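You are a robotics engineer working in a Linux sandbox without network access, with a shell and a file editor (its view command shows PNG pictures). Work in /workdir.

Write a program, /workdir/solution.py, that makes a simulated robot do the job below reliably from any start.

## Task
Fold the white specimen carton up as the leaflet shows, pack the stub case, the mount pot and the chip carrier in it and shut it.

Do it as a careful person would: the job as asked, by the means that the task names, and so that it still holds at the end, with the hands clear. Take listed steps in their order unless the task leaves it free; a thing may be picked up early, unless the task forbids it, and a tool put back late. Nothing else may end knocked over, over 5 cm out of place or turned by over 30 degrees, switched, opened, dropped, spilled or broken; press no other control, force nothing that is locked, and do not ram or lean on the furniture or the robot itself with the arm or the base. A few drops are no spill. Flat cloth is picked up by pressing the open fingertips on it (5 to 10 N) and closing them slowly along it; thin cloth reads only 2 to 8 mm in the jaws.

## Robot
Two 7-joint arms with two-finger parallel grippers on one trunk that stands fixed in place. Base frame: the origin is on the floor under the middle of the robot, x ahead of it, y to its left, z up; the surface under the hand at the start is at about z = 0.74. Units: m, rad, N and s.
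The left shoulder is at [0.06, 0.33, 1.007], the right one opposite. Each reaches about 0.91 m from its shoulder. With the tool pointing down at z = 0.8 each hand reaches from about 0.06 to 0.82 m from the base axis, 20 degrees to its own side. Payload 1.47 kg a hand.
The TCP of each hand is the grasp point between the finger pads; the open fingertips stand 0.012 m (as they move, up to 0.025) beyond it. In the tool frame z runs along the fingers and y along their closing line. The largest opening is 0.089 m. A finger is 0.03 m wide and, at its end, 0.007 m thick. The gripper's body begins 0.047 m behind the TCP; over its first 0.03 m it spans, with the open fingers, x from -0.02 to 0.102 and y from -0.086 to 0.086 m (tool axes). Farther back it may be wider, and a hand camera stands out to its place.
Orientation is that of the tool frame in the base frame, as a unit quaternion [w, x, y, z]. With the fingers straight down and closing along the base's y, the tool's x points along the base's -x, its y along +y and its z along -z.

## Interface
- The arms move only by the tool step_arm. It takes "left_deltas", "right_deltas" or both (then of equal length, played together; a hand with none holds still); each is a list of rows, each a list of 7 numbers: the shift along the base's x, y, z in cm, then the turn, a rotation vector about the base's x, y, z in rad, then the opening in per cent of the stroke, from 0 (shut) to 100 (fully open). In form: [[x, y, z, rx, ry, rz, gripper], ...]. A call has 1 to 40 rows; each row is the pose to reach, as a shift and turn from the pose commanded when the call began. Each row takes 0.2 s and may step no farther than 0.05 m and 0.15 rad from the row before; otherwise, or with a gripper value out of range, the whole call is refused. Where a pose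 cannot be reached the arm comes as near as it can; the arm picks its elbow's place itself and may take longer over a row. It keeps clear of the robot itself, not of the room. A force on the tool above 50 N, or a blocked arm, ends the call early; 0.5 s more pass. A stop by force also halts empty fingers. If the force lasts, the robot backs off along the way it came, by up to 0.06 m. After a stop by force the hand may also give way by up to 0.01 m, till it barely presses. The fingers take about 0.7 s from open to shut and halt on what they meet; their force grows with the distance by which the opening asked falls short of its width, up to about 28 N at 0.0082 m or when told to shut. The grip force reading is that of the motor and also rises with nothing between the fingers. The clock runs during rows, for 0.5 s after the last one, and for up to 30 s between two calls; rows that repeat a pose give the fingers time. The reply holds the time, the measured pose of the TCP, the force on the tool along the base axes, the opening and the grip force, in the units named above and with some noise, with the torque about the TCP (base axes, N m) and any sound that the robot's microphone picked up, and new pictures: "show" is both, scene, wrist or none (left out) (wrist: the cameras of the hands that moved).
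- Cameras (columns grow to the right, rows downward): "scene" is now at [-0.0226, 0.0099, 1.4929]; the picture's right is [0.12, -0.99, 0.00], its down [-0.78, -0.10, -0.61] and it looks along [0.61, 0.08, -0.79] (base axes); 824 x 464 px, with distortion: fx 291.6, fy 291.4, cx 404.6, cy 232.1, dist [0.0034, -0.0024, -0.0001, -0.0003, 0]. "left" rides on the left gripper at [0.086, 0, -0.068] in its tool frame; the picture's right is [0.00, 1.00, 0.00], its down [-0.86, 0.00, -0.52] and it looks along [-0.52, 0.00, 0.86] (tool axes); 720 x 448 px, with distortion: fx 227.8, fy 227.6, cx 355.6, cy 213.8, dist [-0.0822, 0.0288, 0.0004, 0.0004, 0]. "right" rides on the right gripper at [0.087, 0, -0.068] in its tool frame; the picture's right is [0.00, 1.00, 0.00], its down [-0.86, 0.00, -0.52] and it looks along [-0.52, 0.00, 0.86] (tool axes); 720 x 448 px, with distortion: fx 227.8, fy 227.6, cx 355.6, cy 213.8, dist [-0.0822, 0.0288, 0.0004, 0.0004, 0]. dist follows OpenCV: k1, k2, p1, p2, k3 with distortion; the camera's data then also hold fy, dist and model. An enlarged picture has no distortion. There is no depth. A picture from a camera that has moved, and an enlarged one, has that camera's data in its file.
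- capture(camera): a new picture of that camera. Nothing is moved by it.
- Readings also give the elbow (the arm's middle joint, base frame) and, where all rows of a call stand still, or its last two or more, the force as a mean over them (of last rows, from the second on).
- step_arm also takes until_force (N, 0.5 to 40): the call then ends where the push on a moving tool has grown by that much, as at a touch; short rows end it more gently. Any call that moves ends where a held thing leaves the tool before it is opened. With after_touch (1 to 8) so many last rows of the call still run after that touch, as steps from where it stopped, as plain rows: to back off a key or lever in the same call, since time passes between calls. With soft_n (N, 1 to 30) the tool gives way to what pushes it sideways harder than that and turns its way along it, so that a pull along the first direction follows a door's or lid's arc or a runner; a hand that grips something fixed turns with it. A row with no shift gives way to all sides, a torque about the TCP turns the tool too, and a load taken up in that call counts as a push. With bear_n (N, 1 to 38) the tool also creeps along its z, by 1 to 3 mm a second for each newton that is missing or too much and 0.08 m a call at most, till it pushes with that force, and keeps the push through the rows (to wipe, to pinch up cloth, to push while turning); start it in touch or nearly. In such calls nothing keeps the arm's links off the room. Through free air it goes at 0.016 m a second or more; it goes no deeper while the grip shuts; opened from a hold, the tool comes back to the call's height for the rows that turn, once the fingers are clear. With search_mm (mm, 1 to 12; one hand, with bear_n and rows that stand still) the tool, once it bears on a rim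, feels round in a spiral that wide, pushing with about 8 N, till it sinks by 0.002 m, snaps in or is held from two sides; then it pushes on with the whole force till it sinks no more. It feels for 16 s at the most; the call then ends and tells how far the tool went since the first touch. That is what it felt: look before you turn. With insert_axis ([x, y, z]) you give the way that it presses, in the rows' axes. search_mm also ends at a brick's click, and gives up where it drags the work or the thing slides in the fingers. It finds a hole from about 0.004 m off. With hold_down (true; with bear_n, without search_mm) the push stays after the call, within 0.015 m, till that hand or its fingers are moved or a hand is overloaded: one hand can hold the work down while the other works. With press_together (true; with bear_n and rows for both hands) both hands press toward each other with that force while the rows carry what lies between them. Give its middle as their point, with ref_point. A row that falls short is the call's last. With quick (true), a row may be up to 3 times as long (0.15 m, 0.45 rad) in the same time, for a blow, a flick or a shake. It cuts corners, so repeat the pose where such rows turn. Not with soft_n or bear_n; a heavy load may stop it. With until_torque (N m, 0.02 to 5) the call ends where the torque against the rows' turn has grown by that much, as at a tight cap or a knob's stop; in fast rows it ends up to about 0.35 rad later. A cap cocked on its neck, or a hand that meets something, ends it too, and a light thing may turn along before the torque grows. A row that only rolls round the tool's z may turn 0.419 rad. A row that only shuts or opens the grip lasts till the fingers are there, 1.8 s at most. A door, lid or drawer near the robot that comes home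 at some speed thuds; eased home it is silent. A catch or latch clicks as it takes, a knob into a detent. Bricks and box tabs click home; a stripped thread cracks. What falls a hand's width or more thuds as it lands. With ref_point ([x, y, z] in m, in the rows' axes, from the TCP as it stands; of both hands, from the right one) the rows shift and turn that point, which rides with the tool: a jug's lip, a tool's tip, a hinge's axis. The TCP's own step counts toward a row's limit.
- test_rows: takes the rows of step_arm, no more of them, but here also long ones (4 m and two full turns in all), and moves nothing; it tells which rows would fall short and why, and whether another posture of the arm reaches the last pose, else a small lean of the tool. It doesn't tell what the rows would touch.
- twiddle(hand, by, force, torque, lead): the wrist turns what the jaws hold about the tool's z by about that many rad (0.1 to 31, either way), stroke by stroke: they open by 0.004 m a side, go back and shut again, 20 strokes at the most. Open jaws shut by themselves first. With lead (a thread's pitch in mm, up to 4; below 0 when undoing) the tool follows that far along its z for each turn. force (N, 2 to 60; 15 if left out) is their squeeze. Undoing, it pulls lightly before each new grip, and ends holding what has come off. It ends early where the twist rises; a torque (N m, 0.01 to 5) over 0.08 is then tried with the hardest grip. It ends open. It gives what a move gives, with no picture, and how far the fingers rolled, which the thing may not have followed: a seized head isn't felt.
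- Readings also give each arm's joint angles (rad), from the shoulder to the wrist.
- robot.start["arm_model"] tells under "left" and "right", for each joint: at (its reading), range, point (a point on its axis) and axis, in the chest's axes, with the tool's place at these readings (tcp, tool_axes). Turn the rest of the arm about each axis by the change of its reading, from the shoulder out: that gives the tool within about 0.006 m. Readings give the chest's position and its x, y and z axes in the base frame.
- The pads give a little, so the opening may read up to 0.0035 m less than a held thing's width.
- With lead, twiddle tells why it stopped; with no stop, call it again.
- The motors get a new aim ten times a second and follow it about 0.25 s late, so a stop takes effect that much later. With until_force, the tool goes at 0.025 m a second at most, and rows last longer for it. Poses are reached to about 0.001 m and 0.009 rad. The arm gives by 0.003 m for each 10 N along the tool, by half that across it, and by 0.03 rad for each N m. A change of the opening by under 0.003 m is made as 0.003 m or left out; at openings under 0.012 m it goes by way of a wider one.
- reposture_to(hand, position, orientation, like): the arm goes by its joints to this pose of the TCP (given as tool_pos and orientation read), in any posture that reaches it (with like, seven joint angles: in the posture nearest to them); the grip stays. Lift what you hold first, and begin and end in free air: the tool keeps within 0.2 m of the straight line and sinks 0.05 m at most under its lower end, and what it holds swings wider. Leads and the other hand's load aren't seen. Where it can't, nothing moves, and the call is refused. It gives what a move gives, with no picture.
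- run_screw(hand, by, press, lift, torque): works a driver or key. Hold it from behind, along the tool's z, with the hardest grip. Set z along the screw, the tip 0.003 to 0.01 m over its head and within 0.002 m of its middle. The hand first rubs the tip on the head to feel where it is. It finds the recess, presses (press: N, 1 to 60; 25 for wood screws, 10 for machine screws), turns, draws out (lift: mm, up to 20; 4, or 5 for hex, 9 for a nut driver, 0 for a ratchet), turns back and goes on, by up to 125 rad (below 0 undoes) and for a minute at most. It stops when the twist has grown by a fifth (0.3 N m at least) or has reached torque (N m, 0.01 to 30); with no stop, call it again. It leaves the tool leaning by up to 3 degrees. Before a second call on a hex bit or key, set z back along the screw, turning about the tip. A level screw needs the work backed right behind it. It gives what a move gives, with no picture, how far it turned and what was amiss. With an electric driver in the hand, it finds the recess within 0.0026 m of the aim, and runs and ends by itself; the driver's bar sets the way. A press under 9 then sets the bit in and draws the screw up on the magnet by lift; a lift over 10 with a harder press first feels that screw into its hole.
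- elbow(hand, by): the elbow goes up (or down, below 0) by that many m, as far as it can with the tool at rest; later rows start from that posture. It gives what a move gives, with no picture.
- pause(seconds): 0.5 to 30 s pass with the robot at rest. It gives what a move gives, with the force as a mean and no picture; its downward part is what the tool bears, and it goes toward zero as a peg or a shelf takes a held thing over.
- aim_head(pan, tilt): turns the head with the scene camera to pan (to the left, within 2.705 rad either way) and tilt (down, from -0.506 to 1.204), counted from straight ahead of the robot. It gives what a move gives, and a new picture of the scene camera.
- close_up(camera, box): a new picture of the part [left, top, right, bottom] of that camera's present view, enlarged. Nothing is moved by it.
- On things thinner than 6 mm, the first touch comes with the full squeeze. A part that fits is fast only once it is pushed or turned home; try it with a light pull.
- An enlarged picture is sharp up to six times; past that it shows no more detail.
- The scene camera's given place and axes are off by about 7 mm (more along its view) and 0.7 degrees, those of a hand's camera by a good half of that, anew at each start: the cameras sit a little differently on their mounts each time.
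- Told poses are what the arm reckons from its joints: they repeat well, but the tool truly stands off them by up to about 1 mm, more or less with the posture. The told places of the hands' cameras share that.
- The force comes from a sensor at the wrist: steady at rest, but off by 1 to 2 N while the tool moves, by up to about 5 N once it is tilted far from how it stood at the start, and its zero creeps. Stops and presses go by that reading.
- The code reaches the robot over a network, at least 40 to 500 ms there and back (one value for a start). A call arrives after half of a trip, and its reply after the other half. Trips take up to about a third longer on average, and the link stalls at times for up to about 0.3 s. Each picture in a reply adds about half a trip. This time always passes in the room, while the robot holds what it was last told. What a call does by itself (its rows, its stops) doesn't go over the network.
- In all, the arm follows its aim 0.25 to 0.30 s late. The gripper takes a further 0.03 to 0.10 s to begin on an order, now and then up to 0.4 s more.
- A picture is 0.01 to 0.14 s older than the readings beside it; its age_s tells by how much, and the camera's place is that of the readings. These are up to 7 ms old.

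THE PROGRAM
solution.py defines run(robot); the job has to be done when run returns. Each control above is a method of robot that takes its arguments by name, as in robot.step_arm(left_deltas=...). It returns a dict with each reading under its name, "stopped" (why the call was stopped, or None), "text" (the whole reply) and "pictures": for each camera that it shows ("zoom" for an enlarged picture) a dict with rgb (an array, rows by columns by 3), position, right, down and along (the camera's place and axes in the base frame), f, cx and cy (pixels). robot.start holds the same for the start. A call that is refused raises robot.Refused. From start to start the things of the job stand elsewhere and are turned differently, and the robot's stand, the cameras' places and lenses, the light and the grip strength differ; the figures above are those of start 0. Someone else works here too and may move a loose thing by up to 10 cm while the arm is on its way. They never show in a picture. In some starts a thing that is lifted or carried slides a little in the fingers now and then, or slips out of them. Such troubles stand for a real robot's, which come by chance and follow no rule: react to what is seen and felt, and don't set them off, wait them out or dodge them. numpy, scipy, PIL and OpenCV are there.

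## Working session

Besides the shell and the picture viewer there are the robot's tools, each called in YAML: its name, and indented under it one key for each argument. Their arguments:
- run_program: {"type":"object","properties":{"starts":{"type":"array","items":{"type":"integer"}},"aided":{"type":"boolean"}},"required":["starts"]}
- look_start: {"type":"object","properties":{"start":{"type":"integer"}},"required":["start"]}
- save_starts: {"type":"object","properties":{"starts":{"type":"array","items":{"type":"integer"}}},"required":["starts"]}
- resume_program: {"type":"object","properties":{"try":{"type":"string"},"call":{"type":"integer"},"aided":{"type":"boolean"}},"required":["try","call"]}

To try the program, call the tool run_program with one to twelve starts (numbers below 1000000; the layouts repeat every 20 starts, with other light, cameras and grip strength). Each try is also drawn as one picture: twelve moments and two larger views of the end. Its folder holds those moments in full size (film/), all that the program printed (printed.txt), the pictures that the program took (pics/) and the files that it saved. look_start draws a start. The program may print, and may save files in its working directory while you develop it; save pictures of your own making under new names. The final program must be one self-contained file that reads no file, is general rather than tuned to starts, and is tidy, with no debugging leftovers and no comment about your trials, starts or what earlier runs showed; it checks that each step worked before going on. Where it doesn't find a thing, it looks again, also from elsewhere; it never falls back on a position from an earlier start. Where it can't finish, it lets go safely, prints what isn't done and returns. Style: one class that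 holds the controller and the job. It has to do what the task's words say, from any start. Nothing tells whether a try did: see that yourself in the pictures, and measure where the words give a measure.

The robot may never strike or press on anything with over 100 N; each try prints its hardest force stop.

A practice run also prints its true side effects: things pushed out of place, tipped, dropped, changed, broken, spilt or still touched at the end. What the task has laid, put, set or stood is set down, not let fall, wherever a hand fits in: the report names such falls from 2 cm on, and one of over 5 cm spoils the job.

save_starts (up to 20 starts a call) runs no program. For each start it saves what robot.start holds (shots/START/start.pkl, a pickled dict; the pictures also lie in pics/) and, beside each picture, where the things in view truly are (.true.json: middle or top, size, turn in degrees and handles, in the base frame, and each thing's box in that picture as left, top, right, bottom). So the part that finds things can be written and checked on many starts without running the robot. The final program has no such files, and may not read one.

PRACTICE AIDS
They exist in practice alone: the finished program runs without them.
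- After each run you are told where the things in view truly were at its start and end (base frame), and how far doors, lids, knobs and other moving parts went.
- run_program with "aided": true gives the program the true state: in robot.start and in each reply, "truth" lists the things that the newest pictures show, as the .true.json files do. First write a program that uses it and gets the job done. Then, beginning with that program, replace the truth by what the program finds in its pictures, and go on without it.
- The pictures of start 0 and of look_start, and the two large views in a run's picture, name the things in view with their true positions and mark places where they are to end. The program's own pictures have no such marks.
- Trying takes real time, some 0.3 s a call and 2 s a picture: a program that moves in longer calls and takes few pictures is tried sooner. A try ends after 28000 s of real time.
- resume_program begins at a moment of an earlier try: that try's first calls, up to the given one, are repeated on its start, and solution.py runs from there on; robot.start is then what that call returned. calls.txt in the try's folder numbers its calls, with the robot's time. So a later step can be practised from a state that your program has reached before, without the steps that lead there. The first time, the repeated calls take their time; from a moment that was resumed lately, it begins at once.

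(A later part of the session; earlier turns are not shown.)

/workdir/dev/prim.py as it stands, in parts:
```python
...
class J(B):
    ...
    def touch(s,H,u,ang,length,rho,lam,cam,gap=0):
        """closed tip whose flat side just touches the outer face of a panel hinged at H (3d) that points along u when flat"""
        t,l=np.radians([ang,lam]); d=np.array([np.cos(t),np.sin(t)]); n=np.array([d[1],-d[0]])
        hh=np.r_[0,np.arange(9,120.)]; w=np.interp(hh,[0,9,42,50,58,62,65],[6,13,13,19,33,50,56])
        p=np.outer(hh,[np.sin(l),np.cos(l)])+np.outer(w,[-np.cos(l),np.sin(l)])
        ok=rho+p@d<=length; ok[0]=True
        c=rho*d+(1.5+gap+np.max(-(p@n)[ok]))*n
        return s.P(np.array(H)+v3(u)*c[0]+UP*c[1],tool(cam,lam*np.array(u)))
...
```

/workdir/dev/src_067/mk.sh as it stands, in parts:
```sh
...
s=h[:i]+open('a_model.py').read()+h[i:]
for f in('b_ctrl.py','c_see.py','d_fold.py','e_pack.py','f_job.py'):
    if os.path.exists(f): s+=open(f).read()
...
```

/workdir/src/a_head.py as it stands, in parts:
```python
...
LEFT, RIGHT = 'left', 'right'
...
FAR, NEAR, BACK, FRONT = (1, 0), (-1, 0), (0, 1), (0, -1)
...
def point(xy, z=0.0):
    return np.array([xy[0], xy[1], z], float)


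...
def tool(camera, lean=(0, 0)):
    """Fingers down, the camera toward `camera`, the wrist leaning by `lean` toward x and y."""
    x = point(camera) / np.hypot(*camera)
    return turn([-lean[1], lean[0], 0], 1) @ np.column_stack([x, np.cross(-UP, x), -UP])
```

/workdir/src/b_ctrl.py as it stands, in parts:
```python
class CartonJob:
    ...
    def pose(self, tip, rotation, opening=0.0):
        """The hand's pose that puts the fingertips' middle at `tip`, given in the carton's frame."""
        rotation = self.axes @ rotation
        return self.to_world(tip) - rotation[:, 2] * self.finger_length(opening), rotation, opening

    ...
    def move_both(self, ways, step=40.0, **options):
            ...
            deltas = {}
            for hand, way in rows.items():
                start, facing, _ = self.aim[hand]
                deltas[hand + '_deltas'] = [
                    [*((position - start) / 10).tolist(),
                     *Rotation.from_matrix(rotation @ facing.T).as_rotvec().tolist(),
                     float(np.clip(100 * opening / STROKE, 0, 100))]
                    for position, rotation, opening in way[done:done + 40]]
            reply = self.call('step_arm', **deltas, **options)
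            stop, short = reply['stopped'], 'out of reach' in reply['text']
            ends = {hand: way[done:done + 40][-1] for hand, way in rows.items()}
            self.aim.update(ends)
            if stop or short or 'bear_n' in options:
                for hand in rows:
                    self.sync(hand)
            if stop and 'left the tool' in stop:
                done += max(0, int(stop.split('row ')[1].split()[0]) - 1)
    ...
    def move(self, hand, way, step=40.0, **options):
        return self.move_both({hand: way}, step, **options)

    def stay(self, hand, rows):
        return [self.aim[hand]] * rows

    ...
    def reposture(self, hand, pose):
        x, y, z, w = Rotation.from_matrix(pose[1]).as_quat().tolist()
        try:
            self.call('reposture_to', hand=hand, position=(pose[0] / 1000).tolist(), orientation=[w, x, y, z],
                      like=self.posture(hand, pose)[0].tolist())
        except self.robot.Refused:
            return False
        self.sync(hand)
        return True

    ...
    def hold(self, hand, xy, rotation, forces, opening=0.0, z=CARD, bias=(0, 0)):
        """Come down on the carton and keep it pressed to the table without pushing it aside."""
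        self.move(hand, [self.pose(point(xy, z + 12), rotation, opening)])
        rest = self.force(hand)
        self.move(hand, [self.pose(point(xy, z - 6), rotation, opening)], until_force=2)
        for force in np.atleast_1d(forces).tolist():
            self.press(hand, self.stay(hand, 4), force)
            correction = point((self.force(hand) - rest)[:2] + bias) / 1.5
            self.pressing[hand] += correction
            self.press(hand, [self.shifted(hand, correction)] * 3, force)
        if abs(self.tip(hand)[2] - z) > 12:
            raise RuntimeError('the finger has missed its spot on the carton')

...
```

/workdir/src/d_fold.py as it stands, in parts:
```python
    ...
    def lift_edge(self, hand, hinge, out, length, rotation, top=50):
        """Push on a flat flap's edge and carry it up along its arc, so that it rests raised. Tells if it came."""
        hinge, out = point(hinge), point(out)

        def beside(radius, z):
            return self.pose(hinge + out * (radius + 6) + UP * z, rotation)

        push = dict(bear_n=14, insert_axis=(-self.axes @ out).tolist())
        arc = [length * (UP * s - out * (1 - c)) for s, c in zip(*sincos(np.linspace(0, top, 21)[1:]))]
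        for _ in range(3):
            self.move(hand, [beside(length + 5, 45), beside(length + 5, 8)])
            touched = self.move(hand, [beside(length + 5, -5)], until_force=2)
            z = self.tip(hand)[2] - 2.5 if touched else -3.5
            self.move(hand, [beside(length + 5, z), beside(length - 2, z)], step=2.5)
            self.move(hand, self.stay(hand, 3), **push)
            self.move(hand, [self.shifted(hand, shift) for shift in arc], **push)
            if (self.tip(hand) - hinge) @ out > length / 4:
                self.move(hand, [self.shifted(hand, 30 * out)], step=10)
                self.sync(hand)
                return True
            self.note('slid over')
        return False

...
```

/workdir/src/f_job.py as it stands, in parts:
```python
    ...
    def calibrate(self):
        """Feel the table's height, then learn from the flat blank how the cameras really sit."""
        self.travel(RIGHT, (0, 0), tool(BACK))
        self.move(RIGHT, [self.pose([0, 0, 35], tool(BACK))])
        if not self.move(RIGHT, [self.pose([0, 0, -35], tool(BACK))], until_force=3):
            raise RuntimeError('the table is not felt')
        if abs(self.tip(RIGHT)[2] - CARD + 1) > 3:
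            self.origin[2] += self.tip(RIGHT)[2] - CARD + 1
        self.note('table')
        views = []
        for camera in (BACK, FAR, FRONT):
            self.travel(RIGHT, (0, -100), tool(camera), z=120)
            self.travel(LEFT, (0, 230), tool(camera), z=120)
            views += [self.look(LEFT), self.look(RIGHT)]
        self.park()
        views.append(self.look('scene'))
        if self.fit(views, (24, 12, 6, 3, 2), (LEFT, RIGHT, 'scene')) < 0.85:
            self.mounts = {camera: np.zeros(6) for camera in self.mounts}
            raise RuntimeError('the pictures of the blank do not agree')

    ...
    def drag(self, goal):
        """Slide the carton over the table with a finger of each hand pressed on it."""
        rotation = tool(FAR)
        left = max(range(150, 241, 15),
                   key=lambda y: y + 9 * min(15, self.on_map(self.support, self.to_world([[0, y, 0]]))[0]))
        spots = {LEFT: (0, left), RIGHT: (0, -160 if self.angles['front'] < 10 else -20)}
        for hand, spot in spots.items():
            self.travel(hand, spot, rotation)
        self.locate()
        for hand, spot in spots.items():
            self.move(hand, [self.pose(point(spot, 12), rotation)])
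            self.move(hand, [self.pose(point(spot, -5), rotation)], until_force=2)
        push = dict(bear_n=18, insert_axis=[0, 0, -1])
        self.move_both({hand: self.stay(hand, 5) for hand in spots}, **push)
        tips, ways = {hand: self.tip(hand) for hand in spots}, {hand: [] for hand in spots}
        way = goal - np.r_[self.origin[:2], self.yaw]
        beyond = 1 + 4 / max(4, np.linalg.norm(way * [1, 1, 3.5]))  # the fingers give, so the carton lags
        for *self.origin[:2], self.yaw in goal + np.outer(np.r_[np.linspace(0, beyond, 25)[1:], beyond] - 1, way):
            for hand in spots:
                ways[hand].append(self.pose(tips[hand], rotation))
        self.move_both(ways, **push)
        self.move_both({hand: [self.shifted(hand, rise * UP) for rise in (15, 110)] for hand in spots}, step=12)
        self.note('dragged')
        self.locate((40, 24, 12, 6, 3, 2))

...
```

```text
truly, at the start (base frame, m): white specimen carton middle [0.382, -0.023, 0.741], turned 9.0 degrees; stub case middle [0.615, 0.123, 0.75], turned 120.0 degrees; white specimen carton inside top [0.381, -0.022, 0.743], turned 9.0 degrees; mount pot middle [0.516, -0.23, 0.75], turned 88.0 degrees; chip carrier middle [0.614, -0.146, 0.749], turned -75.0 degrees; white specimen carton right lid wing middle [0.443, 0.198, 0.741], turned to 0.0 degrees (shut 90.0, open 0.0); white specimen carton right back ear middle [0.469, 0.097, 0.741], turned to 0.0 degrees (shut 90.0, open 0.0); white specimen carton lid middle [0.349, 0.18, 0.741], turned to 0.0 degrees (shut 90.0, open 0.0); white specimen carton back wall middle [0.365, 0.081, 0.741], turned to 0.0 degrees (shut 90.0, open 0.0); white specimen carton lid flap middle [0.334, 0.275, 0.741], turned to -0.0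 degrees (shut 90.0, open 0.0); white specimen carton right side middle [0.486, -0.007, 0.741], turned to -0.0 degrees (shut 90.0, open 0.0); white specimen carton left lid wing middle [0.254, 0.168, 0.741], turned to 0.0 degrees (shut 90.0, open 0.0); white specimen carton left back ear middle [0.261, 0.064, 0.741], turned to 0.0 degrees (shut 90.0, open 0.0); white specimen carton inner wall middle [0.407, -0.181, 0.741], turned to 0.0 degrees (shut 90.0, open 0.0); white specimen carton wall top middle [0.403, -0.155, 0.741], turned to 0.0 degrees (shut 90.0, open 0.0); white specimen carton front wall middle [0.399, -0.128, 0.741], turned to -0.0 degrees (shut 90.0, open 0.0)
truly, at the end (base frame, m): white specimen carton middle [0.408, -0.06, 0.741], turned 4.0 degrees; stub case middle [0.373, -0.063, 0.753], turned 94.0 degrees; white specimen carton inside top [0.408, -0.059, 0.743], turned 4.0 degrees; mount pot middle [0.44, -0.028, 0.753], turned 92.0 degrees; chip carrier middle [0.443, -0.083, 0.752], turned -176.0 degrees; white specimen carton wall top middle [0.413, -0.139, 0.789], turned to 93.2 degrees (shut 90.0, open 0.0); white specimen carton left front ear middle [0.361, -0.142, 0.766], turned to 89.6 degrees (shut 90.0, open 0.0); new target middle [0.54, -0.47, 0.759], turned -90.0 degrees; white specimen carton front wall middle [0.414, -0.142, 0.766], turned to 89.4 degrees (shut 90.0, open 0.0); white specimen carton inner wall middle [0.413, -0.135, 0.765], turned to 85.9 degrees (shut 90.0, open 0.0); white specimen carton lid flap middle [0.413, -0.13, 0.769], turned to 86.8 degrees (shut 90.0, open 0.0); white specimen carton right front ear middle [0.466, -0.135, 0.766], turned to 89.6 degrees (shut 90.0, open 0.0); white specimen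 carton left side middle [0.327, -0.066, 0.766], turned to 89.6 degrees (shut 90.0, open 0.0); white specimen carton left lid wing middle [0.332, -0.061, 0.771], turned to 91.3 degrees (shut 90.0, open 0.0); white specimen carton lid middle [0.408, -0.053, 0.789], turned to 92.8 degrees (shut 90.0, open 0.0); white specimen carton right lid wing middle [0.484, -0.051, 0.771], turned to 91.3 degrees (shut 90.0, open 0.0)
truly, parts that move: white specimen carton right lid wing turns from 90 (shut) to 0 (open) degrees: 0 at the start, 0 to 172 on the way, 91.3 at the end; white specimen carton right back ear turns from 90 (shut) to 0 (open) degrees: 0 at the start, -3.9 to 172 on the way, 90.5 at the end; white specimen carton lid turns from 90 (shut) to 0 (open) degrees: 0 at the start, -0.3 to 92.8 on the way, 92.8 at the end; white specimen carton back wall turns from 90 (shut) to 0 (open) degrees: 0 at the start, -1.5 to 90.9 on the way, 87.5 at the end; white specimen carton lid flap turns from 90 (shut) to 0 (open) degrees: -0 at the start, -0 to 137.7 on the way, 86.8 at the end; white specimen carton right side turns from 90 (shut) to 0 (open) degrees: -0 at the start, -0 to 136.6 on the way, 89.6 at the end; white specimen carton left lid wing turns from 90 (shut) to 0 (open) degrees: 0 at the start, 0 to 171.8 on the way, 91.3 at the end; white specimen carton left back ear turns from 90 (shut) to 0 (open) degrees: 0 at the start, -2.9 to 172 on the way, 90.5 at the end
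The carton is packed and shut.

start 11999: the program ran to its end; ended at 797 s after 420 calls; force stops 0; side effects: none; picture: runs/069_start11999/film.png
truly, at the start (base frame, m): white specimen carton middle [0.368, 0.039, 0.741], turned 3.0 degrees; stub case middle [0.532, 0.245, 0.75], turned -94.0 degrees; white specimen carton inside top [0.368, 0.04, 0.743], turned 3.0 degrees; mount pot middle [0.558, 0.163, 0.75], turned 173.0 degrees; chip carrier middle [0.574, 0.09, 0.749], turned -87.0 degrees; white specimen carton right front ear middle [0.48, -0.063, 0.741], turned to -0.0 degrees (shut 90.0, open 0.0); white specimen carton front wall middle [0.374, -0.067, 0.741], turned to -0.0 degrees (shut 90.0, open 0.0); white specimen carton wall top middle [0.376, -0.094, 0.741], turned to 0.0 degrees (shut 90.0, open 0.0); white specimen carton inner wall middle [0.378, -0.121, 0.741], turned to 0.0 degrees (shut 90.0, open 0.0); white specimen carton right side middle [0.474, 0.045, 0.741], turned to -0.0 degrees (shut 90.0, open 0.0); white specimen carton left front ear middle [0.269, -0.075, 0.741], turned to -0.0 degrees (shut 90.0, open 0.0); white specimen carton lid middle [0.356, 0.245, 0.741], turned to 0.0 degrees (shut 90.0, open 0.0); white specimen carton right lid wing middle [0.452, 0.253, 0.741], turned to 0.0 degrees (shut 90.0, open 0.0); white specimen carton left side middle [0.263, 0.033, 0.741], turned to -0.0 degrees (shut 90.0, open 0.0); white specimen carton lid flap middle [0.351, 0.34, 0.741], turned to -0.0 degrees (shut 90.0, open 0.0); white specimen carton right back ear middle [0.468, 0.15, 0.741], turned to 0.0 degrees (shut 90.0, open 0.0)
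truly, at the end (base frame, m): white specimen carton middle [0.405, -0.098, 0.741], turned 4.0 degrees; stub case middle [0.371, -0.1, 0.753], turned -86.0 degrees; white specimen carton inside top [0.405, -0.096, 0.743], turned 4.0 degrees; mount pot middle [0.437, -0.068, 0.753], turned -133.0 degrees; chip carrier middle [0.441, -0.123, 0.752], turned 4.0 degrees; new target middle [0.49, -0.32, 0.759], turned -90.0 degrees; white specimen carton wall top middle [0.411, -0.176, 0.789], turned to 92.9 degrees (shut 90.0, open 0.0); white specimen carton front wall middle [0.411, -0.18, 0.766], turned to 89.4 degrees (shut 90.0, open 0.0); white specimen carton inner wall middle [0.41, -0.172, 0.765], turned to 86.2 degrees (shut 90.0, open 0.0); white specimen carton lid flap middle [0.41, -0.168, 0.769], turned to 86.9 degrees (shut 90.0, open 0.0); white specimen carton right front ear middle [0.463, -0.173, 0.766], turned to 89.6 degrees (shut 90.0, open 0.0); white specimen carton left side middle [0.324, -0.104, 0.766], turned to 89.6 degrees (shut 90.0, open 0.0); white specimen carton left lid wing middle [0.328, -0.099, 0.771], turned to 90.8 degrees (shut 90.0, open 0.0); white specimen carton lid middle [0.405, -0.091, 0.789], turned to 92.8 degrees (shut 90.0, open 0.0); white specimen carton right lid wing middle [0.481, -0.089, 0.771], turned to 92.2 degrees (shut 90.0, open 0.0); white specimen carton right side middle [0.487, -0.092, 0.766], turned to 89.6 degrees (shut 90.0, open 0.0)
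truly, parts that move: white specimen carton right front ear turns from 90 (shut) to 0 (open) degrees: -0 at the start, -4.8 to 157.3 on the way, 89.6 at the end; white specimen carton front wall turns from 90 (shut) to 0 (open) degrees: -0 at the start, -2.9 to 90.5 on the way, 89.4 at the end; white specimen carton wall top turns from 90 (shut) to 0 (open) degrees: 0 at the start, -0.1 to 98.2 on the way, 92.9 at the end; white specimen carton inner wall turns from 90 (shut) to 0 (open) degrees: 0 at the start, 0 to 109.8 on the way, 86.2 at the end; white specimen carton right side turns from 90 (shut) to 0 (open) degrees: -0 at the start, -0 to 137.1 on the way, 89.6 at the end; white specimen carton left front ear turns from 90 (shut) to 0 (open) degrees: -0 at the start, -2.1 to 156.7 on the way, 89.6 at the end; white specimen carton lid turns from 90 (shut) to 0 (open) degrees: 0 at the start, -0.3 to 92.8 on the way, 92.8 at the end; white specimen carton right lid wing turns from 90 (shut) to 0 (open) degrees: 0 at the start, 0 to 172 on the way, 92.2 at the end
The carton is packed and shut.
```

```bash
cd /workdir; sed -n '262,372p' runs/069_start4252/calls.txt | tr '\n' '|' | sed 's/step_arm/s/g;s/capture/C/g;s/reposture_to/R/g;s/ s / /g'; echo; ls runs/069_start4252/pics | grep png | sed -n '68,112p' | tr '\n' ' ' | sed 's/.png//g'; echo; grep -n -E "capture|close_up|aim_head" runs/069_start4252/calls.txt | awk '{n++; if(n>=66&&n<=112) printf "%d:%s ", n, $1}' | sed -E 's/:[0-9]+:/:/g'
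```

```text
262 476.4 s|263 478.1 R|264 481.1 R|265 481.3 C|266 481.6 C|267 481.9 C|268 483.5 s|269 484.9 s|270 486.5 s|271 488.8 s|272 489.0 C|273 489.3 C|274 489.6 C|275 492.1 s|276 493.3 s|277 494.9 s|278 496.2 s|279 501.1 s|280 502.5 s|281 510.0 s|282 516.6 s|283 518.3 s|284 518.5 C|285 521.4 s|286 521.5 C|287 521.9 C|288 523.3 s|289 525.2 R|290 526.2 s|291 528.5 R|292 531.7 R|293 531.9 C|294 532.3 C|295 532.6 C|296 534.2 s|297 535.9 s|298 537.4 s|299 539.4 s|300 539.6 C|301 539.9 C|302 540.2 C|303 542.0 s|304 543.6 s|305 545.0 s|306 548.2 R|307 551.0 s|308 552.0 s|309 555.4 R|310 556.6 aim_head|311 556.9 C|312 558.1 C|313 558.5 close_up|314 563.8 R|315 567.2 R|316 567.4 C|317 567.7 C|318 568.0 C|319 569.7 s|320 571.3 s|321 572.6 s|322 574.3 s|323 576.1 s|324 581.8 s|325 584.6 s|326 584.8 C|327 585.2 C|328 585.5 C|329 588.3 R|330 589.3 R|331 589.5 C|332 589.8 C|333 590.1 C|334 591.8 s|335 593.3 s|336 594.7 s|337 596.2 s|338 598.0 s|339 603.7 s|340 606.5 s|341 606.7 C|342 607.0 C|343 607.3 C|344 612.5 R|345 613.7 R|346 617.0 R|347 617.2 C|348 617.5 C|349 617.8 C|350 619.5 s|351 621.1 s|352 622.7 s|353 624.6 s|354 624.8 C|355 625.1 C|356 625.5 C|357 627.2 s|358 628.7 s|359 630.5 s|360 631.8 s|361 636.5 s|362 637.9 s|363 644.2 s|364 650.2 s|365 652.1 s|366 652.3 C|367 655.2 s|368 655.4 C|369 655.8 C|370 657.6 s|371 661.1 R|372 662.1 s|
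198_right 208_left 209_right 210_scene 215_left 216_right 217_scene 265_left 266_right 268_scene 273_left 274_right 275_scene 286_right 288_left 289_right 295_left 296_right 297_scene 302_left 303_right 304_scene 315_left 317_left 318_right 324_left 325_right 326_scene 331_left 332_right 333_scene 341_scene 342_scene 343_scene 344_zoom 347_left 348_right 349_scene 357_left 358_right 359_scene 362_left 363_right 364_scene 372_left 
66:184 67:185 68:186 69:191 70:192 71:193 72:237 73:238 74:239 75:244 76:245 77:246 78:256 79:258 80:259 81:265 82:266 83:267 84:272 85:273 86:274 87:284 88:286 89:287 90:293 91:294 92:295 93:300 94:301 95:302 96:310 97:311 98:312 99:313 100:316 101:317 102:318 103:326 104:327 105:328 106:331 107:332 108:333 109:341 110:342 111:343 112:347 
```

```bash
cd /workdir/src; cat > /workdir/solution.py <<'E'
def run(robot):
    r=robot.start
    print(r['stopped'], r['text'][:200].replace('\n','|'))
    for k in ('left_tool_pos','left_orientation','left_ft_force','left_ft_torque','left_joint angles','left_elbow','left_grip_width','right_tool_pos','right_ft_force','right_joint angles','right_elbow'): print(k,r[k])
    robot.capture(camera='scene'); robot.capture(camera='left'); robot.capture(camera='right')
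E
```

```text
(no output)
```

resume_program:
  try: "069_start4252"
  call: 304

```text
start 4252: the program ran to its end; ended at 545 s after 3 calls; force stops 1, the hardest at 50 N; side effects: post box lid is still touched; picture: runs/070_start4252/film.png
truly, at the start (base frame, m): white specimen carton middle [0.556, -0.089, 0.741], turned 9.0 degrees; stub case middle [0.758, 0.096, 0.75], turned -9.0 degrees; white specimen carton inside top [0.555, -0.087, 0.743], turned 9.0 degrees; mount pot middle [0.733, -0.07, 0.75], turned -20.0 degrees; chip carrier middle [0.752, 0.028, 0.749], turned 171.0 degrees; white specimen carton left lid wing middle [0.428, 0.102, 0.741], turned to 0.0 degrees (shut 90.0, open 0.0); white specimen carton lid flap middle [0.507, 0.209, 0.741], turned to 0.0 degrees (shut 90.0, open 0.0); white specimen carton lid middle [0.522, 0.114, 0.741], turned to 0.0 degrees (shut 90.0, open 0.0); white specimen carton left front ear middle [0.469, -0.212, 0.741], turned to -0.0 degrees (shut 90.0, open 0.0); white specimen carton left back ear middle [0.435, -0.002, 0.741], turned to 0.0 degrees (shut 90.0, open 0.0); white specimen carton right lid wing middle [0.616, 0.133, 0.741], turned to 0.0 degrees (shut 90.0, open 0.0); white specimen carton back wall middle [0.539, 0.015, 0.741], turned to 0.0 degrees (shut 90.0, open 0.0); white specimen carton left side middle [0.451, -0.106, 0.741], turned to -0.0 degrees (shut 90.0, open 0.0); white specimen carton wall top middle [0.577, -0.221, 0.741], turned to 0.0 degrees (shut 90.0, open 0.0); white specimen carton front wall middle [0.573, -0.194, 0.741], turned to -0.0 degrees (shut 90.0, open 0.0); white specimen carton inner wall middle [0.581, -0.247, 0.741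], turned to 0.0 degrees (shut 90.0, open 0.0)
truly, at the end (base frame, m): white specimen carton middle [0.513, -0.099, 0.742], turned 4.0 degrees; stub case middle [0.758, 0.096, 0.75], turned -9.0 degrees; white specimen carton inside top [0.513, -0.097, 0.743], turned 4.0 degrees; white specimen carton lid flap middle [0.49, 0.202, 0.742], turned to 0.1 degrees (shut 90.0, open 0.0); white specimen carton back wall middle [0.505, 0.006, 0.742], turned to -0.0 degrees (shut 90.0, open 0.0); white specimen carton lid middle [0.498, 0.107, 0.741], turned to 0.0 degrees (shut 90.0, open 0.0); white specimen carton left back ear middle [0.453, -0.027, 0.766], turned to 94.1 degrees (shut 90.0, open 0.0); white specimen carton right back ear middle [0.562, -0.019, 0.766], turned to 93.7 degrees (shut 90.0, open 0.0); white specimen carton left lid wing middle [0.42, 0.104, 0.76], turned to 89.2 degrees (shut 90.0, open 0.0); white specimen carton right lid wing middle [0.575, 0.115, 0.76], turned to 89.0 degrees (shut 90.0, open 0.0); white specimen carton left side middle [0.432, -0.105, 0.766], turned to 89.7 degrees (shut 90.0, open 0.0); white specimen carton right side middle [0.595, -0.093, 0.766], turned to 89.7 degrees (shut 90.0, open 0.0); white specimen carton inner wall middle [0.519, -0.174, 0.765], turned to 85.1 degrees (shut 90.0, open 0.0); white specimen carton wall top middle [0.519, -0.177, 0.789], turned to 94.1 degrees (shut 90.0, open 0.0); white specimen carton front wall middle [0.52, -0.181, 0.766], turned to 89.4 degrees (shut 90.0, open 0.0); carton leaflet middle [0.937, 0.018, 0.873], turned -88.0 degrees
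truly, parts that move: white specimen carton left lid wing turns from 90 (shut) to 0 (open) degrees: 0 at the start, 0 to 167.7 on the way, 89.2 at the end; white specimen carton lid flap turns from 90 (shut) to 0 (open) degrees: 0 at the start, 0 to 0.1 on the way, 0.1 at the end; white specimen carton lid turns from 90 (shut) to 0 (open) degrees: 0 at the start, -0.1 to 1.7 on the way, 0 at the end; white specimen carton left front ear turns from 90 (shut) to 0 (open) degrees: -0 at the start, -1.3 to 156 on the way, 89.6 at the end; white specimen carton left back ear turns from 90 (shut) to 0 (open) degrees: 0 at the start, -1.4 to 172 on the way, 94.1 at the end; white specimen carton right lid wing turns from 90 (shut) to 0 (open) degrees: 0 at the start, 0 to 167 on the way, 89 at the end; white specimen carton back wall turns from 90 (shut) to 0 (open) degrees: 0 at the start, -1.2 to 0.2 on the way, -0 at the end; white specimen carton left side turns from 90 (shut) to 0 (open) degrees: -0 at the start, -0 to 135 on the way, 89.7 at the end
stopped in row 1 (left hand): the force on the tool passed its limit at 50 N (the readings are from after the stop); the commanded pose is now the measured one time: 543.6|left_tool_pos: [0.4874, 0.2337, 0.7642]|left_orientation: [-0.002, 0.999, 0.037, -0.001]|left_ft_force: [0.0, 0.1, 0.2]|left_ft_torque: [-0.01, -0.03, 0.04]|left_grip_width: 0.0|left_finge
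left_tool_pos [0.4874, 0.2337, 0.7642]
left_orientation [-0.002, 0.999, 0.037, -0.001]
left_ft_force [0.0, 0.1, 0.2]
left_ft_torque [-0.01, -0.03, 0.04]
left_joint angles [0.154, 0.278, 0.066, 2.365, -0.042, 0.503, 0.33]
left_elbow [0.1881, 0.307, 1.274]
left_grip_width 0.0
right_tool_pos [0.502, 0.0385, 0.7671]
right_ft_force [-1.4, -1.2, 2.6]
right_joint angles [0.637, 0.571, 0.033, 1.901, 0.182, 0.578, 0.438]
right_elbow [0.2219, -0.2078, 1.2249]
```

```bash
cd /workdir; cp dev/final_069.py solution.py; ls runs/070*/pics; python3 - <<'E'
import cv2,glob,numpy as np
fs=['/workdir/runs/069_start4252/pics/%s.png'%n for n in('331_left','333_scene')]+[sorted(glob.glob('/workdir/runs/070*/pics/*%s.png'%c))[-1] for c in('left','scene')]
ims=[cv2.resize(cv2.imread(f),(720,430)) for f in fs]
cv2.imwrite('/tmp/m.png',np.vstack([np.hstack(ims[:2]),np.hstack(ims[2:])]))
E
```

```text
350_scene.json
350_scene.png
351_left.json
351_left.png
352_right.json
352_right.png
```

View /tmp/m.png

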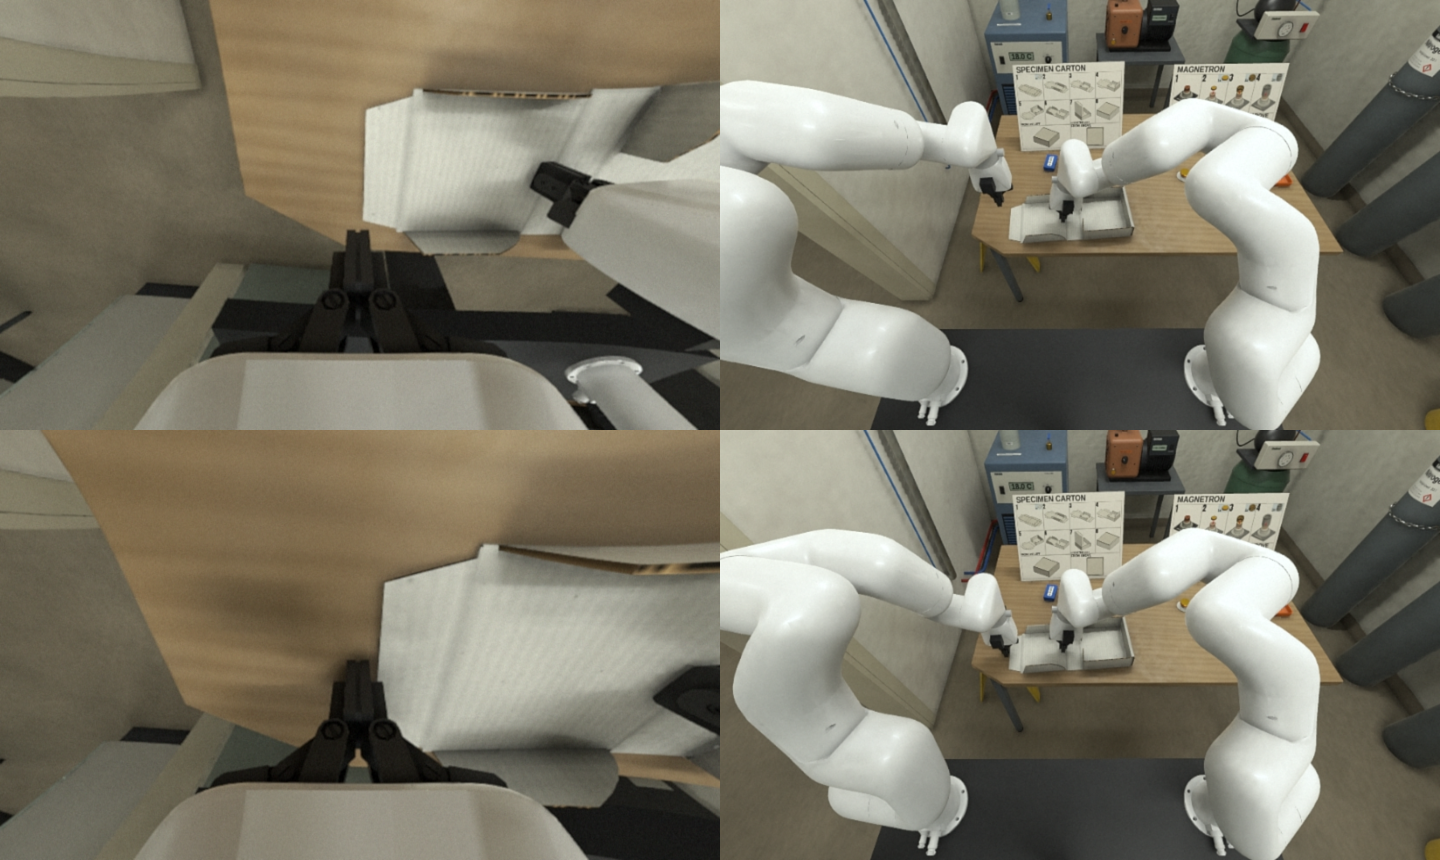

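```bash
cat > /workdir/solution.py <<'E'
def run(robot):
    r=robot.start; z0=r['left_tool_pos'][2]; print(z0)
    for n in (1,1,1,4,7,7,13):
        t=r['time']
        r=robot.step_arm(left_deltas=[[0,0,-1.3*(i+1)/n,0,0,0,0] for i in range(n)],until_force=2)
        print(n,round(r['time']-t,1),r['left_tool_pos'][2],r['left_ft_force'],r['right_ft_force'][2],(r['stopped'] or '')[:130])
        r=robot.step_arm(left_deltas=[[0,0,100*(z0-r['left_tool_pos'][2]),0,0,0,0]])
E
```

```text
(no output)
```

resume_program:
  try: "069_start4252"
  call: 303

```text
start 4252: the program ran to its end; ended at 563 s after 14 calls; force stops 1, the hardest at 50 N; side effects: post box lid is still touched; picture: runs/071_start4252/film.png
truly, at the start (base frame, m): white specimen carton middle [0.556, -0.089, 0.741], turned 9.0 degrees; stub case middle [0.758, 0.096, 0.75], turned -9.0 degrees; white specimen carton inside top [0.555, -0.087, 0.743], turned 9.0 degrees; mount pot middle [0.733, -0.07, 0.75], turned -20.0 degrees; chip carrier middle [0.752, 0.028, 0.749], turned 171.0 degrees; white specimen carton left lid wing middle [0.428, 0.102, 0.741], turned to 0.0 degrees (shut 90.0, open 0.0); white specimen carton lid flap middle [0.507, 0.209, 0.741], turned to 0.0 degrees (shut 90.0, open 0.0); white specimen carton lid middle [0.522, 0.114, 0.741], turned to 0.0 degrees (shut 90.0, open 0.0); white specimen carton left front ear middle [0.469, -0.212, 0.741], turned to -0.0 degrees (shut 90.0, open 0.0); white specimen carton left back ear middle [0.435, -0.002, 0.741], turned to 0.0 degrees (shut 90.0, open 0.0); white specimen carton right lid wing middle [0.616, 0.133, 0.741], turned to 0.0 degrees (shut 90.0, open 0.0); white specimen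 carton back wall middle [0.539, 0.015, 0.741], turned to 0.0 degrees (shut 90.0, open 0.0); white specimen carton left side middle [0.451, -0.106, 0.741], turned to -0.0 degrees (shut 90.0, open 0.0); white specimen carton wall top middle [0.577, -0.221, 0.741], turned to 0.0 degrees (shut 90.0, open 0.0); white specimen carton front wall middle [0.573, -0.194, 0.741], turned to -0.0 degrees (shut 90.0, open 0.0); white specimen carton inner wall middle [0.581, -0.247, 0.741], turned to 0.0 degrees (shut 90.0, open 0.0)
truly, at the end (base frame, m): white specimen carton middle [0.514, -0.099, 0.742], turned 4.0 degrees; stub case middle [0.758, 0.096, 0.75], turned -9.0 degrees; white specimen carton inside top [0.513, -0.097, 0.743], turned 4.0 degrees; chip carrier middle [0.752, 0.028, 0.749], turned 171.0 degrees; white specimen carton back wall middle [0.506, 0.007, 0.741], turned to -0.0 degrees (shut 90.0, open 0.0); white specimen carton lid flap middle [0.491, 0.202, 0.742], turned to 0.1 degrees (shut 90.0, open 0.0); white specimen carton lid middle [0.498, 0.107, 0.741], turned to 0.0 degrees (shut 90.0, open 0.0); white specimen carton left back ear middle [0.453, -0.027, 0.766], turned to 94.1 degrees (shut 90.0, open 0.0); white specimen carton right back ear middle [0.562, -0.019, 0.766], turned to 93.7 degrees (shut 90.0, open 0.0); white specimen carton left lid wing middle [0.421, 0.104, 0.76], turned to 89.2 degrees (shut 90.0, open 0.0); white specimen carton right lid wing middle [0.575, 0.116, 0.76], turned to 89.0 degrees (shut 90.0, open 0.0); white specimen carton left side middle [0.432, -0.105, 0.766], turned to 89.7 degrees (shut 90.0, open 0.0); white specimen carton right side middle [0.595, -0.093, 0.766], turned to 89.7 degrees (shut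 90.0, open 0.0); white specimen carton inner wall middle [0.519, -0.173, 0.765], turned to 85.1 degrees (shut 90.0, open 0.0); white specimen carton wall top middle [0.52, -0.177, 0.789], turned to 94.1 degrees (shut 90.0, open 0.0); white specimen carton front wall middle [0.52, -0.181, 0.766], turned to 89.4 degrees (shut 90.0, open 0.0)
truly, parts that move: white specimen carton left lid wing turns from 90 (shut) to 0 (open) degrees: 0 at the start, 0 to 167.7 on the way, 89.2 at the end; white specimen carton lid flap turns from 90 (shut) to 0 (open) degrees: 0 at the start, 0 to 0.1 on the way, 0.1 at the end; white specimen carton lid turns from 90 (shut) to 0 (open) degrees: 0 at the start, -0.1 to 1.7 on the way, 0 at the end; white specimen carton left front ear turns from 90 (shut) to 0 (open) degrees: -0 at the start, -1.3 to 156 on the way, 89.6 at the end; white specimen carton left back ear turns from 90 (shut) to 0 (open) degrees: 0 at the start, -1.4 to 172 on the way, 94.1 at the end; white specimen carton right lid wing turns from 90 (shut) to 0 (open) degrees: 0 at the start, 0 to 167 on the way, 89 at the end; white specimen carton back wall turns from 90 (shut) to 0 (open) degrees: 0 at the start, -1.2 to 0.2 on the way, -0 at the end; white specimen carton left side turns from 90 (shut) to 0 (open) degrees: -0 at the start, -0 to 135 on the way, 89.7 at the end
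0.7731
1 1.6 0.7641 [0.0, 0.1, 0.2] 2.6 stopped in row 1 (left hand): the force on the tool passed its limit at 50 N (the readings are from after the stop); the commanded
1 1.6 0.7639 [-0.4, 0.1, 0.9] 1.0 stopped in row 1 (left hand): the force on the tool changed by as much as was asked; the commanded pose now lies on the row's line
1 1.5 0.7642 [-0.1, 0.3, 0.6] 0.7 stopped in row 1 (left hand): the force on the tool changed by as much as was asked; the commanded pose now lies on the row's line
4 1.7 0.764 [-0.1, 0.0, 0.1] 0.6 stopped in row 4 (left hand): the force on the tool changed by as much as was asked; the commanded pose now lies on the row's line
7 2.1 0.7639 [0.1, 0.0, 0.2] 0.5 stopped in row 7 (left hand): the force on the tool changed by as much as was asked; the commanded pose now lies on the row's line
7 2.2 0.7639 [-0.3, 0.3, 0.5] 0.4 stopped in row 7 (left hand): the force on the tool changed by as much as was asked; the commanded pose now lies on the row's line
13 3.1 0.764 [-0.2, 0.1, 0.1] 0.6 stopped in row 12 (left hand): the force on the tool changed by as much as was asked; the commanded pose now lies on the row's lin
```

```bash
cd /workdir; cp dev/final_069.py solution.py
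```

```text
(no output)
```

```bash
cd /workdir/src; python3 - <<'E'
def sub(f,old,new):
    s=open(f).read(); assert s.count(old)==1,(f,old,s.count(old)); open(f,'w').write(s.replace(old,new))
sub('b_ctrl.py',"""    def stay(self, hand, rows):
""","""    def touch(self, hand, pose, force=2):
        \"\"\"Creep toward a pose. Tells whether something was met on the way.\"\"\"
        return self.move(hand, [pose], step=2, until_force=force)

    def stay(self, hand, rows):
""")
sub('b_ctrl.py',"self.move(hand, [self.pose(point(xy, z - 6), rotation, opening)], until_force=2)","self.touch(hand, self.pose(point(xy, z - 6), rotation, opening))")
sub('d_fold.py',"self.move(hand, [beside(length + 5, -5)], until_force=2)","self.touch(hand, beside(length + 5, -6))")
sub('f_job.py',"self.move(RIGHT, [self.pose([0, 0, -35], tool(BACK))], until_force=3)","self.touch(RIGHT, self.pose([0, 0, -35], tool(BACK)), 3)")
sub('f_job.py',"self.move(hand, [self.pose(point(spot, -5), rotation)], until_force=2)","self.touch(hand, self.pose(point(spot, -5), rotation))")
E
python3 ../dev/final.py; cp ../solution.py ../dev/final_072.py; grep -n "until_force" ../solution.py; grep -n -E "open\(|truth|pickle|note|debug|time\.sleep" ../solution.py; grep -n "  # [a-z]" ../solution.py | sed 's/.*  # //' | tr '\n' '|'
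```

```text
unused def __init__
1283 lines
257:        return self.move(hand, [pose], step=2, until_force=force)
1042:        if self.move(hand, [over(bottom)], until_force=8):
1064:        self.carry(name, hand, [self.shifted(hand, UP * (3 - self.tip(hand)[2]))], until_force=5)
where each hand's camera points with a relaxed wrist|heights at which an item is carried: over the other items, and over the carton's walls|per hand: commanded position, rotation and opening|per hand that holds the work down: its sideways correction|folds whose angle is not held by anything|per camera: its latest whole picture|per item: x, y and turn where it was last seen|the item in a hand, that hand, and its pose over where it took the item|items that have slipped out and not been set down since|grown again with round corners, as corners may be cut off|zero for wood and for white, so a gloss does not hide it|a miss shows in that nothing clicks|a stiff wall takes longer to sit square|the fingers give, so the carton lags|
```

run_program:
  starts: [20012,31008,42013,53017,64000,75004,86010,97011,108019,119014]

```text
start 20012: the program ran to its end; ended at 768 s after 434 calls; force stops 0; side effects: none; picture: runs/072_start20012/film.png
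truly, at the start (base frame, m): white specimen carton middle [0.556, -0.089, 0.741], turned 9.0 degrees; stub case middle [0.758, 0.096, 0.75], turned -9.0 degrees; white specimen carton inside top [0.555, -0.087, 0.743], turned 9.0 degrees; mount pot middle [0.733, -0.07, 0.75], turned -20.0 degrees; chip carrier middle [0.752, 0.028, 0.749], turned 171.0 degrees; white specimen carton left lid wing middle [0.428, 0.102, 0.741], turned to 0.0 degrees (shut 90.0, open 0.0); white specimen carton lid middle [0.522, 0.115, 0.741], turned to 0.0 degrees (shut 90.0, open 0.0); white specimen carton inner wall middle [0.581, -0.247, 0.741], turned to 0.0 degrees (shut 90.0, open 0.0); white specimen carton lid flap middle [0.507, 0.209, 0.741], turned to 0.0 degrees (shut 90.0, open 0.0); white specimen carton wall top middle [0.577, -0.22, 0.741], turned to 0.0 degrees (shut 90.0, open 0.0); white specimen carton left back ear middle [0.435, -0.002, 0.741], turned to 0.0 degrees (shut 90.0, open 0.0); new target middle [0.69, -0.42, 0.759], turned -90.0 degrees; white specimen carton back wall middle [0.539, 0.015, 0.741], turned to 0.0 degrees (shut 90.0, open 0.0); white specimen carton front wall middle [0.573, -0.193, 0.741], turned to -0.0 degrees (shut 90.0, open 0.0); white specimen carton left front ear middle [0.469, -0.212, 0.741], turned to -0.0 degrees (shut 90.0, open 0.0); white specimen carton right lid wing middle [0.616, 0.133, 0.741], turned to 0.0 degrees (shut 90.0, open 0.0)
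truly, at the end (base frame, m): white specimen carton middle [0.505, -0.098, 0.741], turned 3.0 degrees; stub case middle [0.472, -0.101, 0.753], turned 93.0 degrees; white specimen carton inside top [0.505, -0.096, 0.743], turned 3.0 degrees; mount pot middle [0.537, -0.065, 0.753], turned 3.0 degrees; chip carrier middle [0.54, -0.123, 0.752], turned -87.0 degrees; white specimen carton wall top middle [0.509, -0.176, 0.789], turned to 92.8 degrees (shut 90.0, open 0.0); white specimen carton front wall middle [0.509, -0.179, 0.766], turned to 89.4 degrees (shut 90.0, open 0.0); white specimen carton lid flap middle [0.509, -0.168, 0.772], turned to 87.5 degrees (shut 90.0, open 0.0); white specimen carton inner wall middle [0.509, -0.172, 0.765], turned to 86.3 degrees (shut 90.0, open 0.0); white specimen carton left side middle [0.424, -0.102, 0.766], turned to 89.5 degrees (shut 90.0, open 0.0); white specimen carton left lid wing middle [0.428, -0.098, 0.772], turned to 89.7 degrees (shut 90.0, open 0.0); white specimen carton right front ear middle [0.561, -0.173, 0.766], turned to 89.6 degrees (shut 90.0, open 0.0); white specimen carton lid middle [0.505, -0.09, 0.79], turned to 92.0 degrees (shut 90.0, open 0.0); new target middle [0.69, -0.42, 0.759], turned -90.0 degrees; white specimen carton left back ear middle [0.447, -0.022, 0.766], turned to 89.5 degrees (shut 90.0, open 0.0); white specimen carton right lid wing middle [0.582, -0.09, 0.772], turned to 90.0 degrees (shut 90.0, open 0.0)
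truly, parts that move: white specimen carton left lid wing turns from 90 (shut) to 0 (open) degrees: 0 at the start, -0.1 to 170.2 on the way, 89.7 at the end; white specimen carton lid turns from 90 (shut) to 0 (open) degrees: 0 at the start, -0.2 to 92 on the way, 92 at the end; white specimen carton inner wall turns from 90 (shut) to 0 (open) degrees: 0 at the start, 0 to 110.1 on the way, 86.3 at the end; white specimen carton lid flap turns from 90 (shut) to 0 (open) degrees: 0 at the start, 0 to 137.7 on the way, 87.5 at the end; white specimen carton wall top turns from 90 (shut) to 0 (open) degrees: 0 at the start, -0.1 to 97.8 on the way, 92.8 at the end; white specimen carton left back ear turns from 90 (shut) to 0 (open) degrees: 0 at the start, -2.2 to 172 on the way, 89.5 at the end; white specimen carton back wall turns from 90 (shut) to 0 (open) degrees: 0 at the start, -1.6 to 90.8 on the way, 87.3 at the end; white specimen carton front wall turns from 90 (shut) to 0 (open) degrees: -0 at the start, -0.8 to 92 on the way, 89.4 at the end
The carton is packed and shut.

start 31008: the program ran to its end; ended at 797 s after 418 calls; force stops 0; side effects: none; picture: runs/072_start31008/film.png
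truly, at the start (base frame, m): white specimen carton middle [0.347, -0.154, 0.741], turned -17.0 degrees; stub case middle [0.548, 0.106, 0.75], turned -149.0 degrees; white specimen carton inside top [0.347, -0.153, 0.743], turned -17.0 degrees; mount pot middle [0.547, 0.003, 0.75], turned 154.0 degrees; chip carrier middle [0.539, -0.159, 0.749], turned 90.0 degrees; white specimen carton right front ear middle [0.415, -0.288, 0.741], turned to -0.0 degrees (shut 90.0, open 0.0); white specimen carton wall top middle [0.307, -0.281, 0.741], turned to 0.0 degrees (shut 90.0, open 0.0); white specimen carton front wall middle [0.315, -0.255, 0.741], turned to -0.0 degrees (shut 90.0, open 0.0); white specimen carton inner wall middle [0.299, -0.307, 0.741], turned to 0.0 degrees (shut 90.0, open 0.0); new target middle [0.49, -0.47, 0.759], turned -90.0 degrees; white specimen carton right side middle [0.447, -0.186, 0.741], turned to -0.0 degrees (shut 90.0, open 0.0); white specimen carton lid flap middle [0.437, 0.134, 0.741], turned to -0.0 degrees (shut 90.0, open 0.0); white specimen carton left lid wing middle [0.318, 0.074, 0.741], turned to 0.0 degrees (shut 90.0, open 0.0); white specimen carton lid middle [0.409, 0.043, 0.741], turned to 0.0 degrees (shut 90.0, open 0.0); white specimen carton right lid wing middle [0.501, 0.017, 0.741], turned to 0.0 degrees (shut 90.0, open 0.0); white specimen carton left back ear middle [0.278, -0.022, 0.741], turned to 0.0 degrees (shut 90.0, open 0.0)
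truly, at the end (base frame, m): white specimen carton middle [0.376, -0.076, 0.741], turned -1.0 degrees; stub case middle [0.342, -0.076, 0.753], turned -91.0 degrees; white specimen carton inside top [0.376, -0.074, 0.743], turned -1.0 degrees; mount pot middle [0.41, -0.049, 0.753], turned -127.0 degrees; chip carrier middle [0.409, -0.102, 0.752], turned -1.0 degrees; new target middle [0.49, -0.47, 0.759], turned -90.0 degrees; white specimen carton wall top middle [0.374, -0.154, 0.789], turned to 92.3 degrees (shut 90.0, open 0.0); white specimen carton front wall middle [0.374, -0.158, 0.766], turned to 89.4 degrees (shut 90.0, open 0.0); white specimen carton inner wall middle [0.375, -0.151, 0.766], turned to 86.9 degrees (shut 90.0, open 0.0); white specimen carton lid flap middle [0.375, -0.146, 0.77], turned to 87.0 degrees (shut 90.0, open 0.0); white specimen carton right front ear middle [0.427, -0.155, 0.766], turned to 89.6 degrees (shut 90.0, open 0.0); white specimen carton lid middle [0.376, -0.069, 0.789], turned to 92.7 degrees (shut 90.0, open 0.0); white specimen carton left side middle [0.294, -0.074, 0.766], turned to 89.5 degrees (shut 90.0, open 0.0); white specimen carton left lid wing middle [0.299, -0.07, 0.771], turned to 89.8 degrees (shut 90.0, open 0.0); white specimen carton right lid wing middle [0.452, -0.073, 0.771], turned to 91.9 degrees (shut 90.0, open 0.0); white specimen carton right side middle [0.458, -0.077, 0.766], turned to 89.5 degrees (shut 90.0, open 0.0)
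truly, parts that move: white specimen carton right front ear turns from 90 (shut) to 0 (open) degrees: -0 at the start, -4.4 to 155.9 on the way, 89.6 at the end; white specimen carton wall top turns from 90 (shut) to 0 (open) degrees: 0 at the start, -0.2 to 97.1 on the way, 92.3 at the end; white specimen carton front wall turns from 90 (shut) to 0 (open) degrees: -0 at the start, -1.5 to 91.1 on the way, 89.4 at the end; white specimen carton inner wall turns from 90 (shut) to 0 (open) degrees: 0 at the start, 0 to 109.8 on the way, 86.9 at the end; white specimen carton right side turns from 90 (shut) to 0 (open) degrees: -0 at the start, -0 to 136.9 on the way, 89.5 at the end; white specimen carton lid flap turns from 90 (shut) to 0 (open) degrees: -0 at the start, -0 to 137.6 on the way, 87 at the end; white specimen carton left lid wing turns from 90 (shut) to 0 (open) degrees: 0 at the start, 0 to 169.1 on the way, 89.8 at the end; white specimen carton lid turns from 90 (shut) to 0 (open) degrees: 0 at the start, -0.3 to 92.7 on the way, 92.7 at the end
The carton is packed and shut.

start 42013: the program ran to its end; ended at 751 s after 402 calls; force stops 0; side effects: none; picture: runs/072_start42013/film.png
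truly, at the start (base frame, m): white specimen carton middle [0.603, -0.215, 0.741], turned 25.0 degrees; stub case middle [0.748, -0.017, 0.75], turned -81.0 degrees; white specimen carton inside top [0.602, -0.213, 0.743], turned 25.0 degrees; mount pot middle [0.61, 0.181, 0.75], turned 155.0 degrees; chip carrier middle [0.67, 0.084, 0.749], turned 23.0 degrees; white specimen carton left back ear middle [0.463, -0.164, 0.741], turned to 0.0 degrees (shut 90.0, open 0.0); white specimen carton left side middle [0.507, -0.259, 0.741], turned to -0.0 degrees (shut 90.0, open 0.0); white specimen carton left front ear middle [0.553, -0.357, 0.741], turned to -0.0 degrees (shut 90.0, open 0.0); white specimen carton left lid wing middle [0.428, -0.065, 0.741], turned to 0.0 degrees (shut 90.0, open 0.0); white specimen carton back wall middle [0.559, -0.119, 0.741], turned to 0.0 degrees (shut 90.0, open 0.0); white specimen carton lid middle [0.516, -0.028, 0.741], turned to 0.0 degrees (shut 90.0, open 0.0); white specimen carton front wall middle [0.648, -0.311, 0.741], turned to -0.0 degrees (shut 90.0, open 0.0); white specimen carton wall top middle [0.659, -0.335, 0.741], turned to 0.0 degrees (shut 90.0, open 0.0); white specimen carton inner wall middle [0.671, -0.36, 0.741], turned to 0.0 degrees (shut 90.0, open 0.0); new target middle [0.64, -0.47, 0.759], turned -90.0 degrees
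truly, at the end (base frame, m): white specimen carton middle [0.509, -0.128, 0.741], turned 3.0 degrees; stub case middle [0.474, -0.127, 0.753], turned -87.0 degrees; white specimen carton inside top [0.509, -0.126, 0.743], turned 3.0 degrees; mount pot middle [0.542, -0.097, 0.753], turned 153.0 degrees; chip carrier middle [0.545, -0.153, 0.752], turned 3.0 degrees; white specimen carton left front ear middle [0.461, -0.209, 0.766], turned to 89.6 degrees (shut 90.0, open 0.0); white specimen carton wall top middle [0.514, -0.207, 0.789], turned to 93.6 degrees (shut 90.0, open 0.0); white specimen carton front wall middle [0.514, -0.21, 0.766], turned to 89.4 degrees (shut 90.0, open 0.0); white specimen carton inner wall middle [0.513, -0.203, 0.765], turned to 85.5 degrees (shut 90.0, open 0.0); white specimen carton lid flap middle [0.513, -0.198, 0.768], turned to 86.3 degrees (shut 90.0, open 0.0); white specimen carton left side middle [0.428, -0.133, 0.766], turned to 89.6 degrees (shut 90.0, open 0.0); white specimen carton left lid wing middle [0.432, -0.128, 0.77], turned to 89.5 degrees (shut 90.0, open 0.0); white specimen carton right front ear middle [0.566, -0.204, 0.766], turned to 89.6 degrees (shut 90.0, open 0.0); white specimen carton lid middle [0.509, -0.121, 0.788], turned to 93.4 degrees (shut 90.0, open 0.0); new target middle [0.64, -0.47, 0.759], turned -90.0 degrees; white specimen carton left back ear middle [0.451, -0.053, 0.766], turned to 89.8 degrees (shut 90.0, open 0.0)
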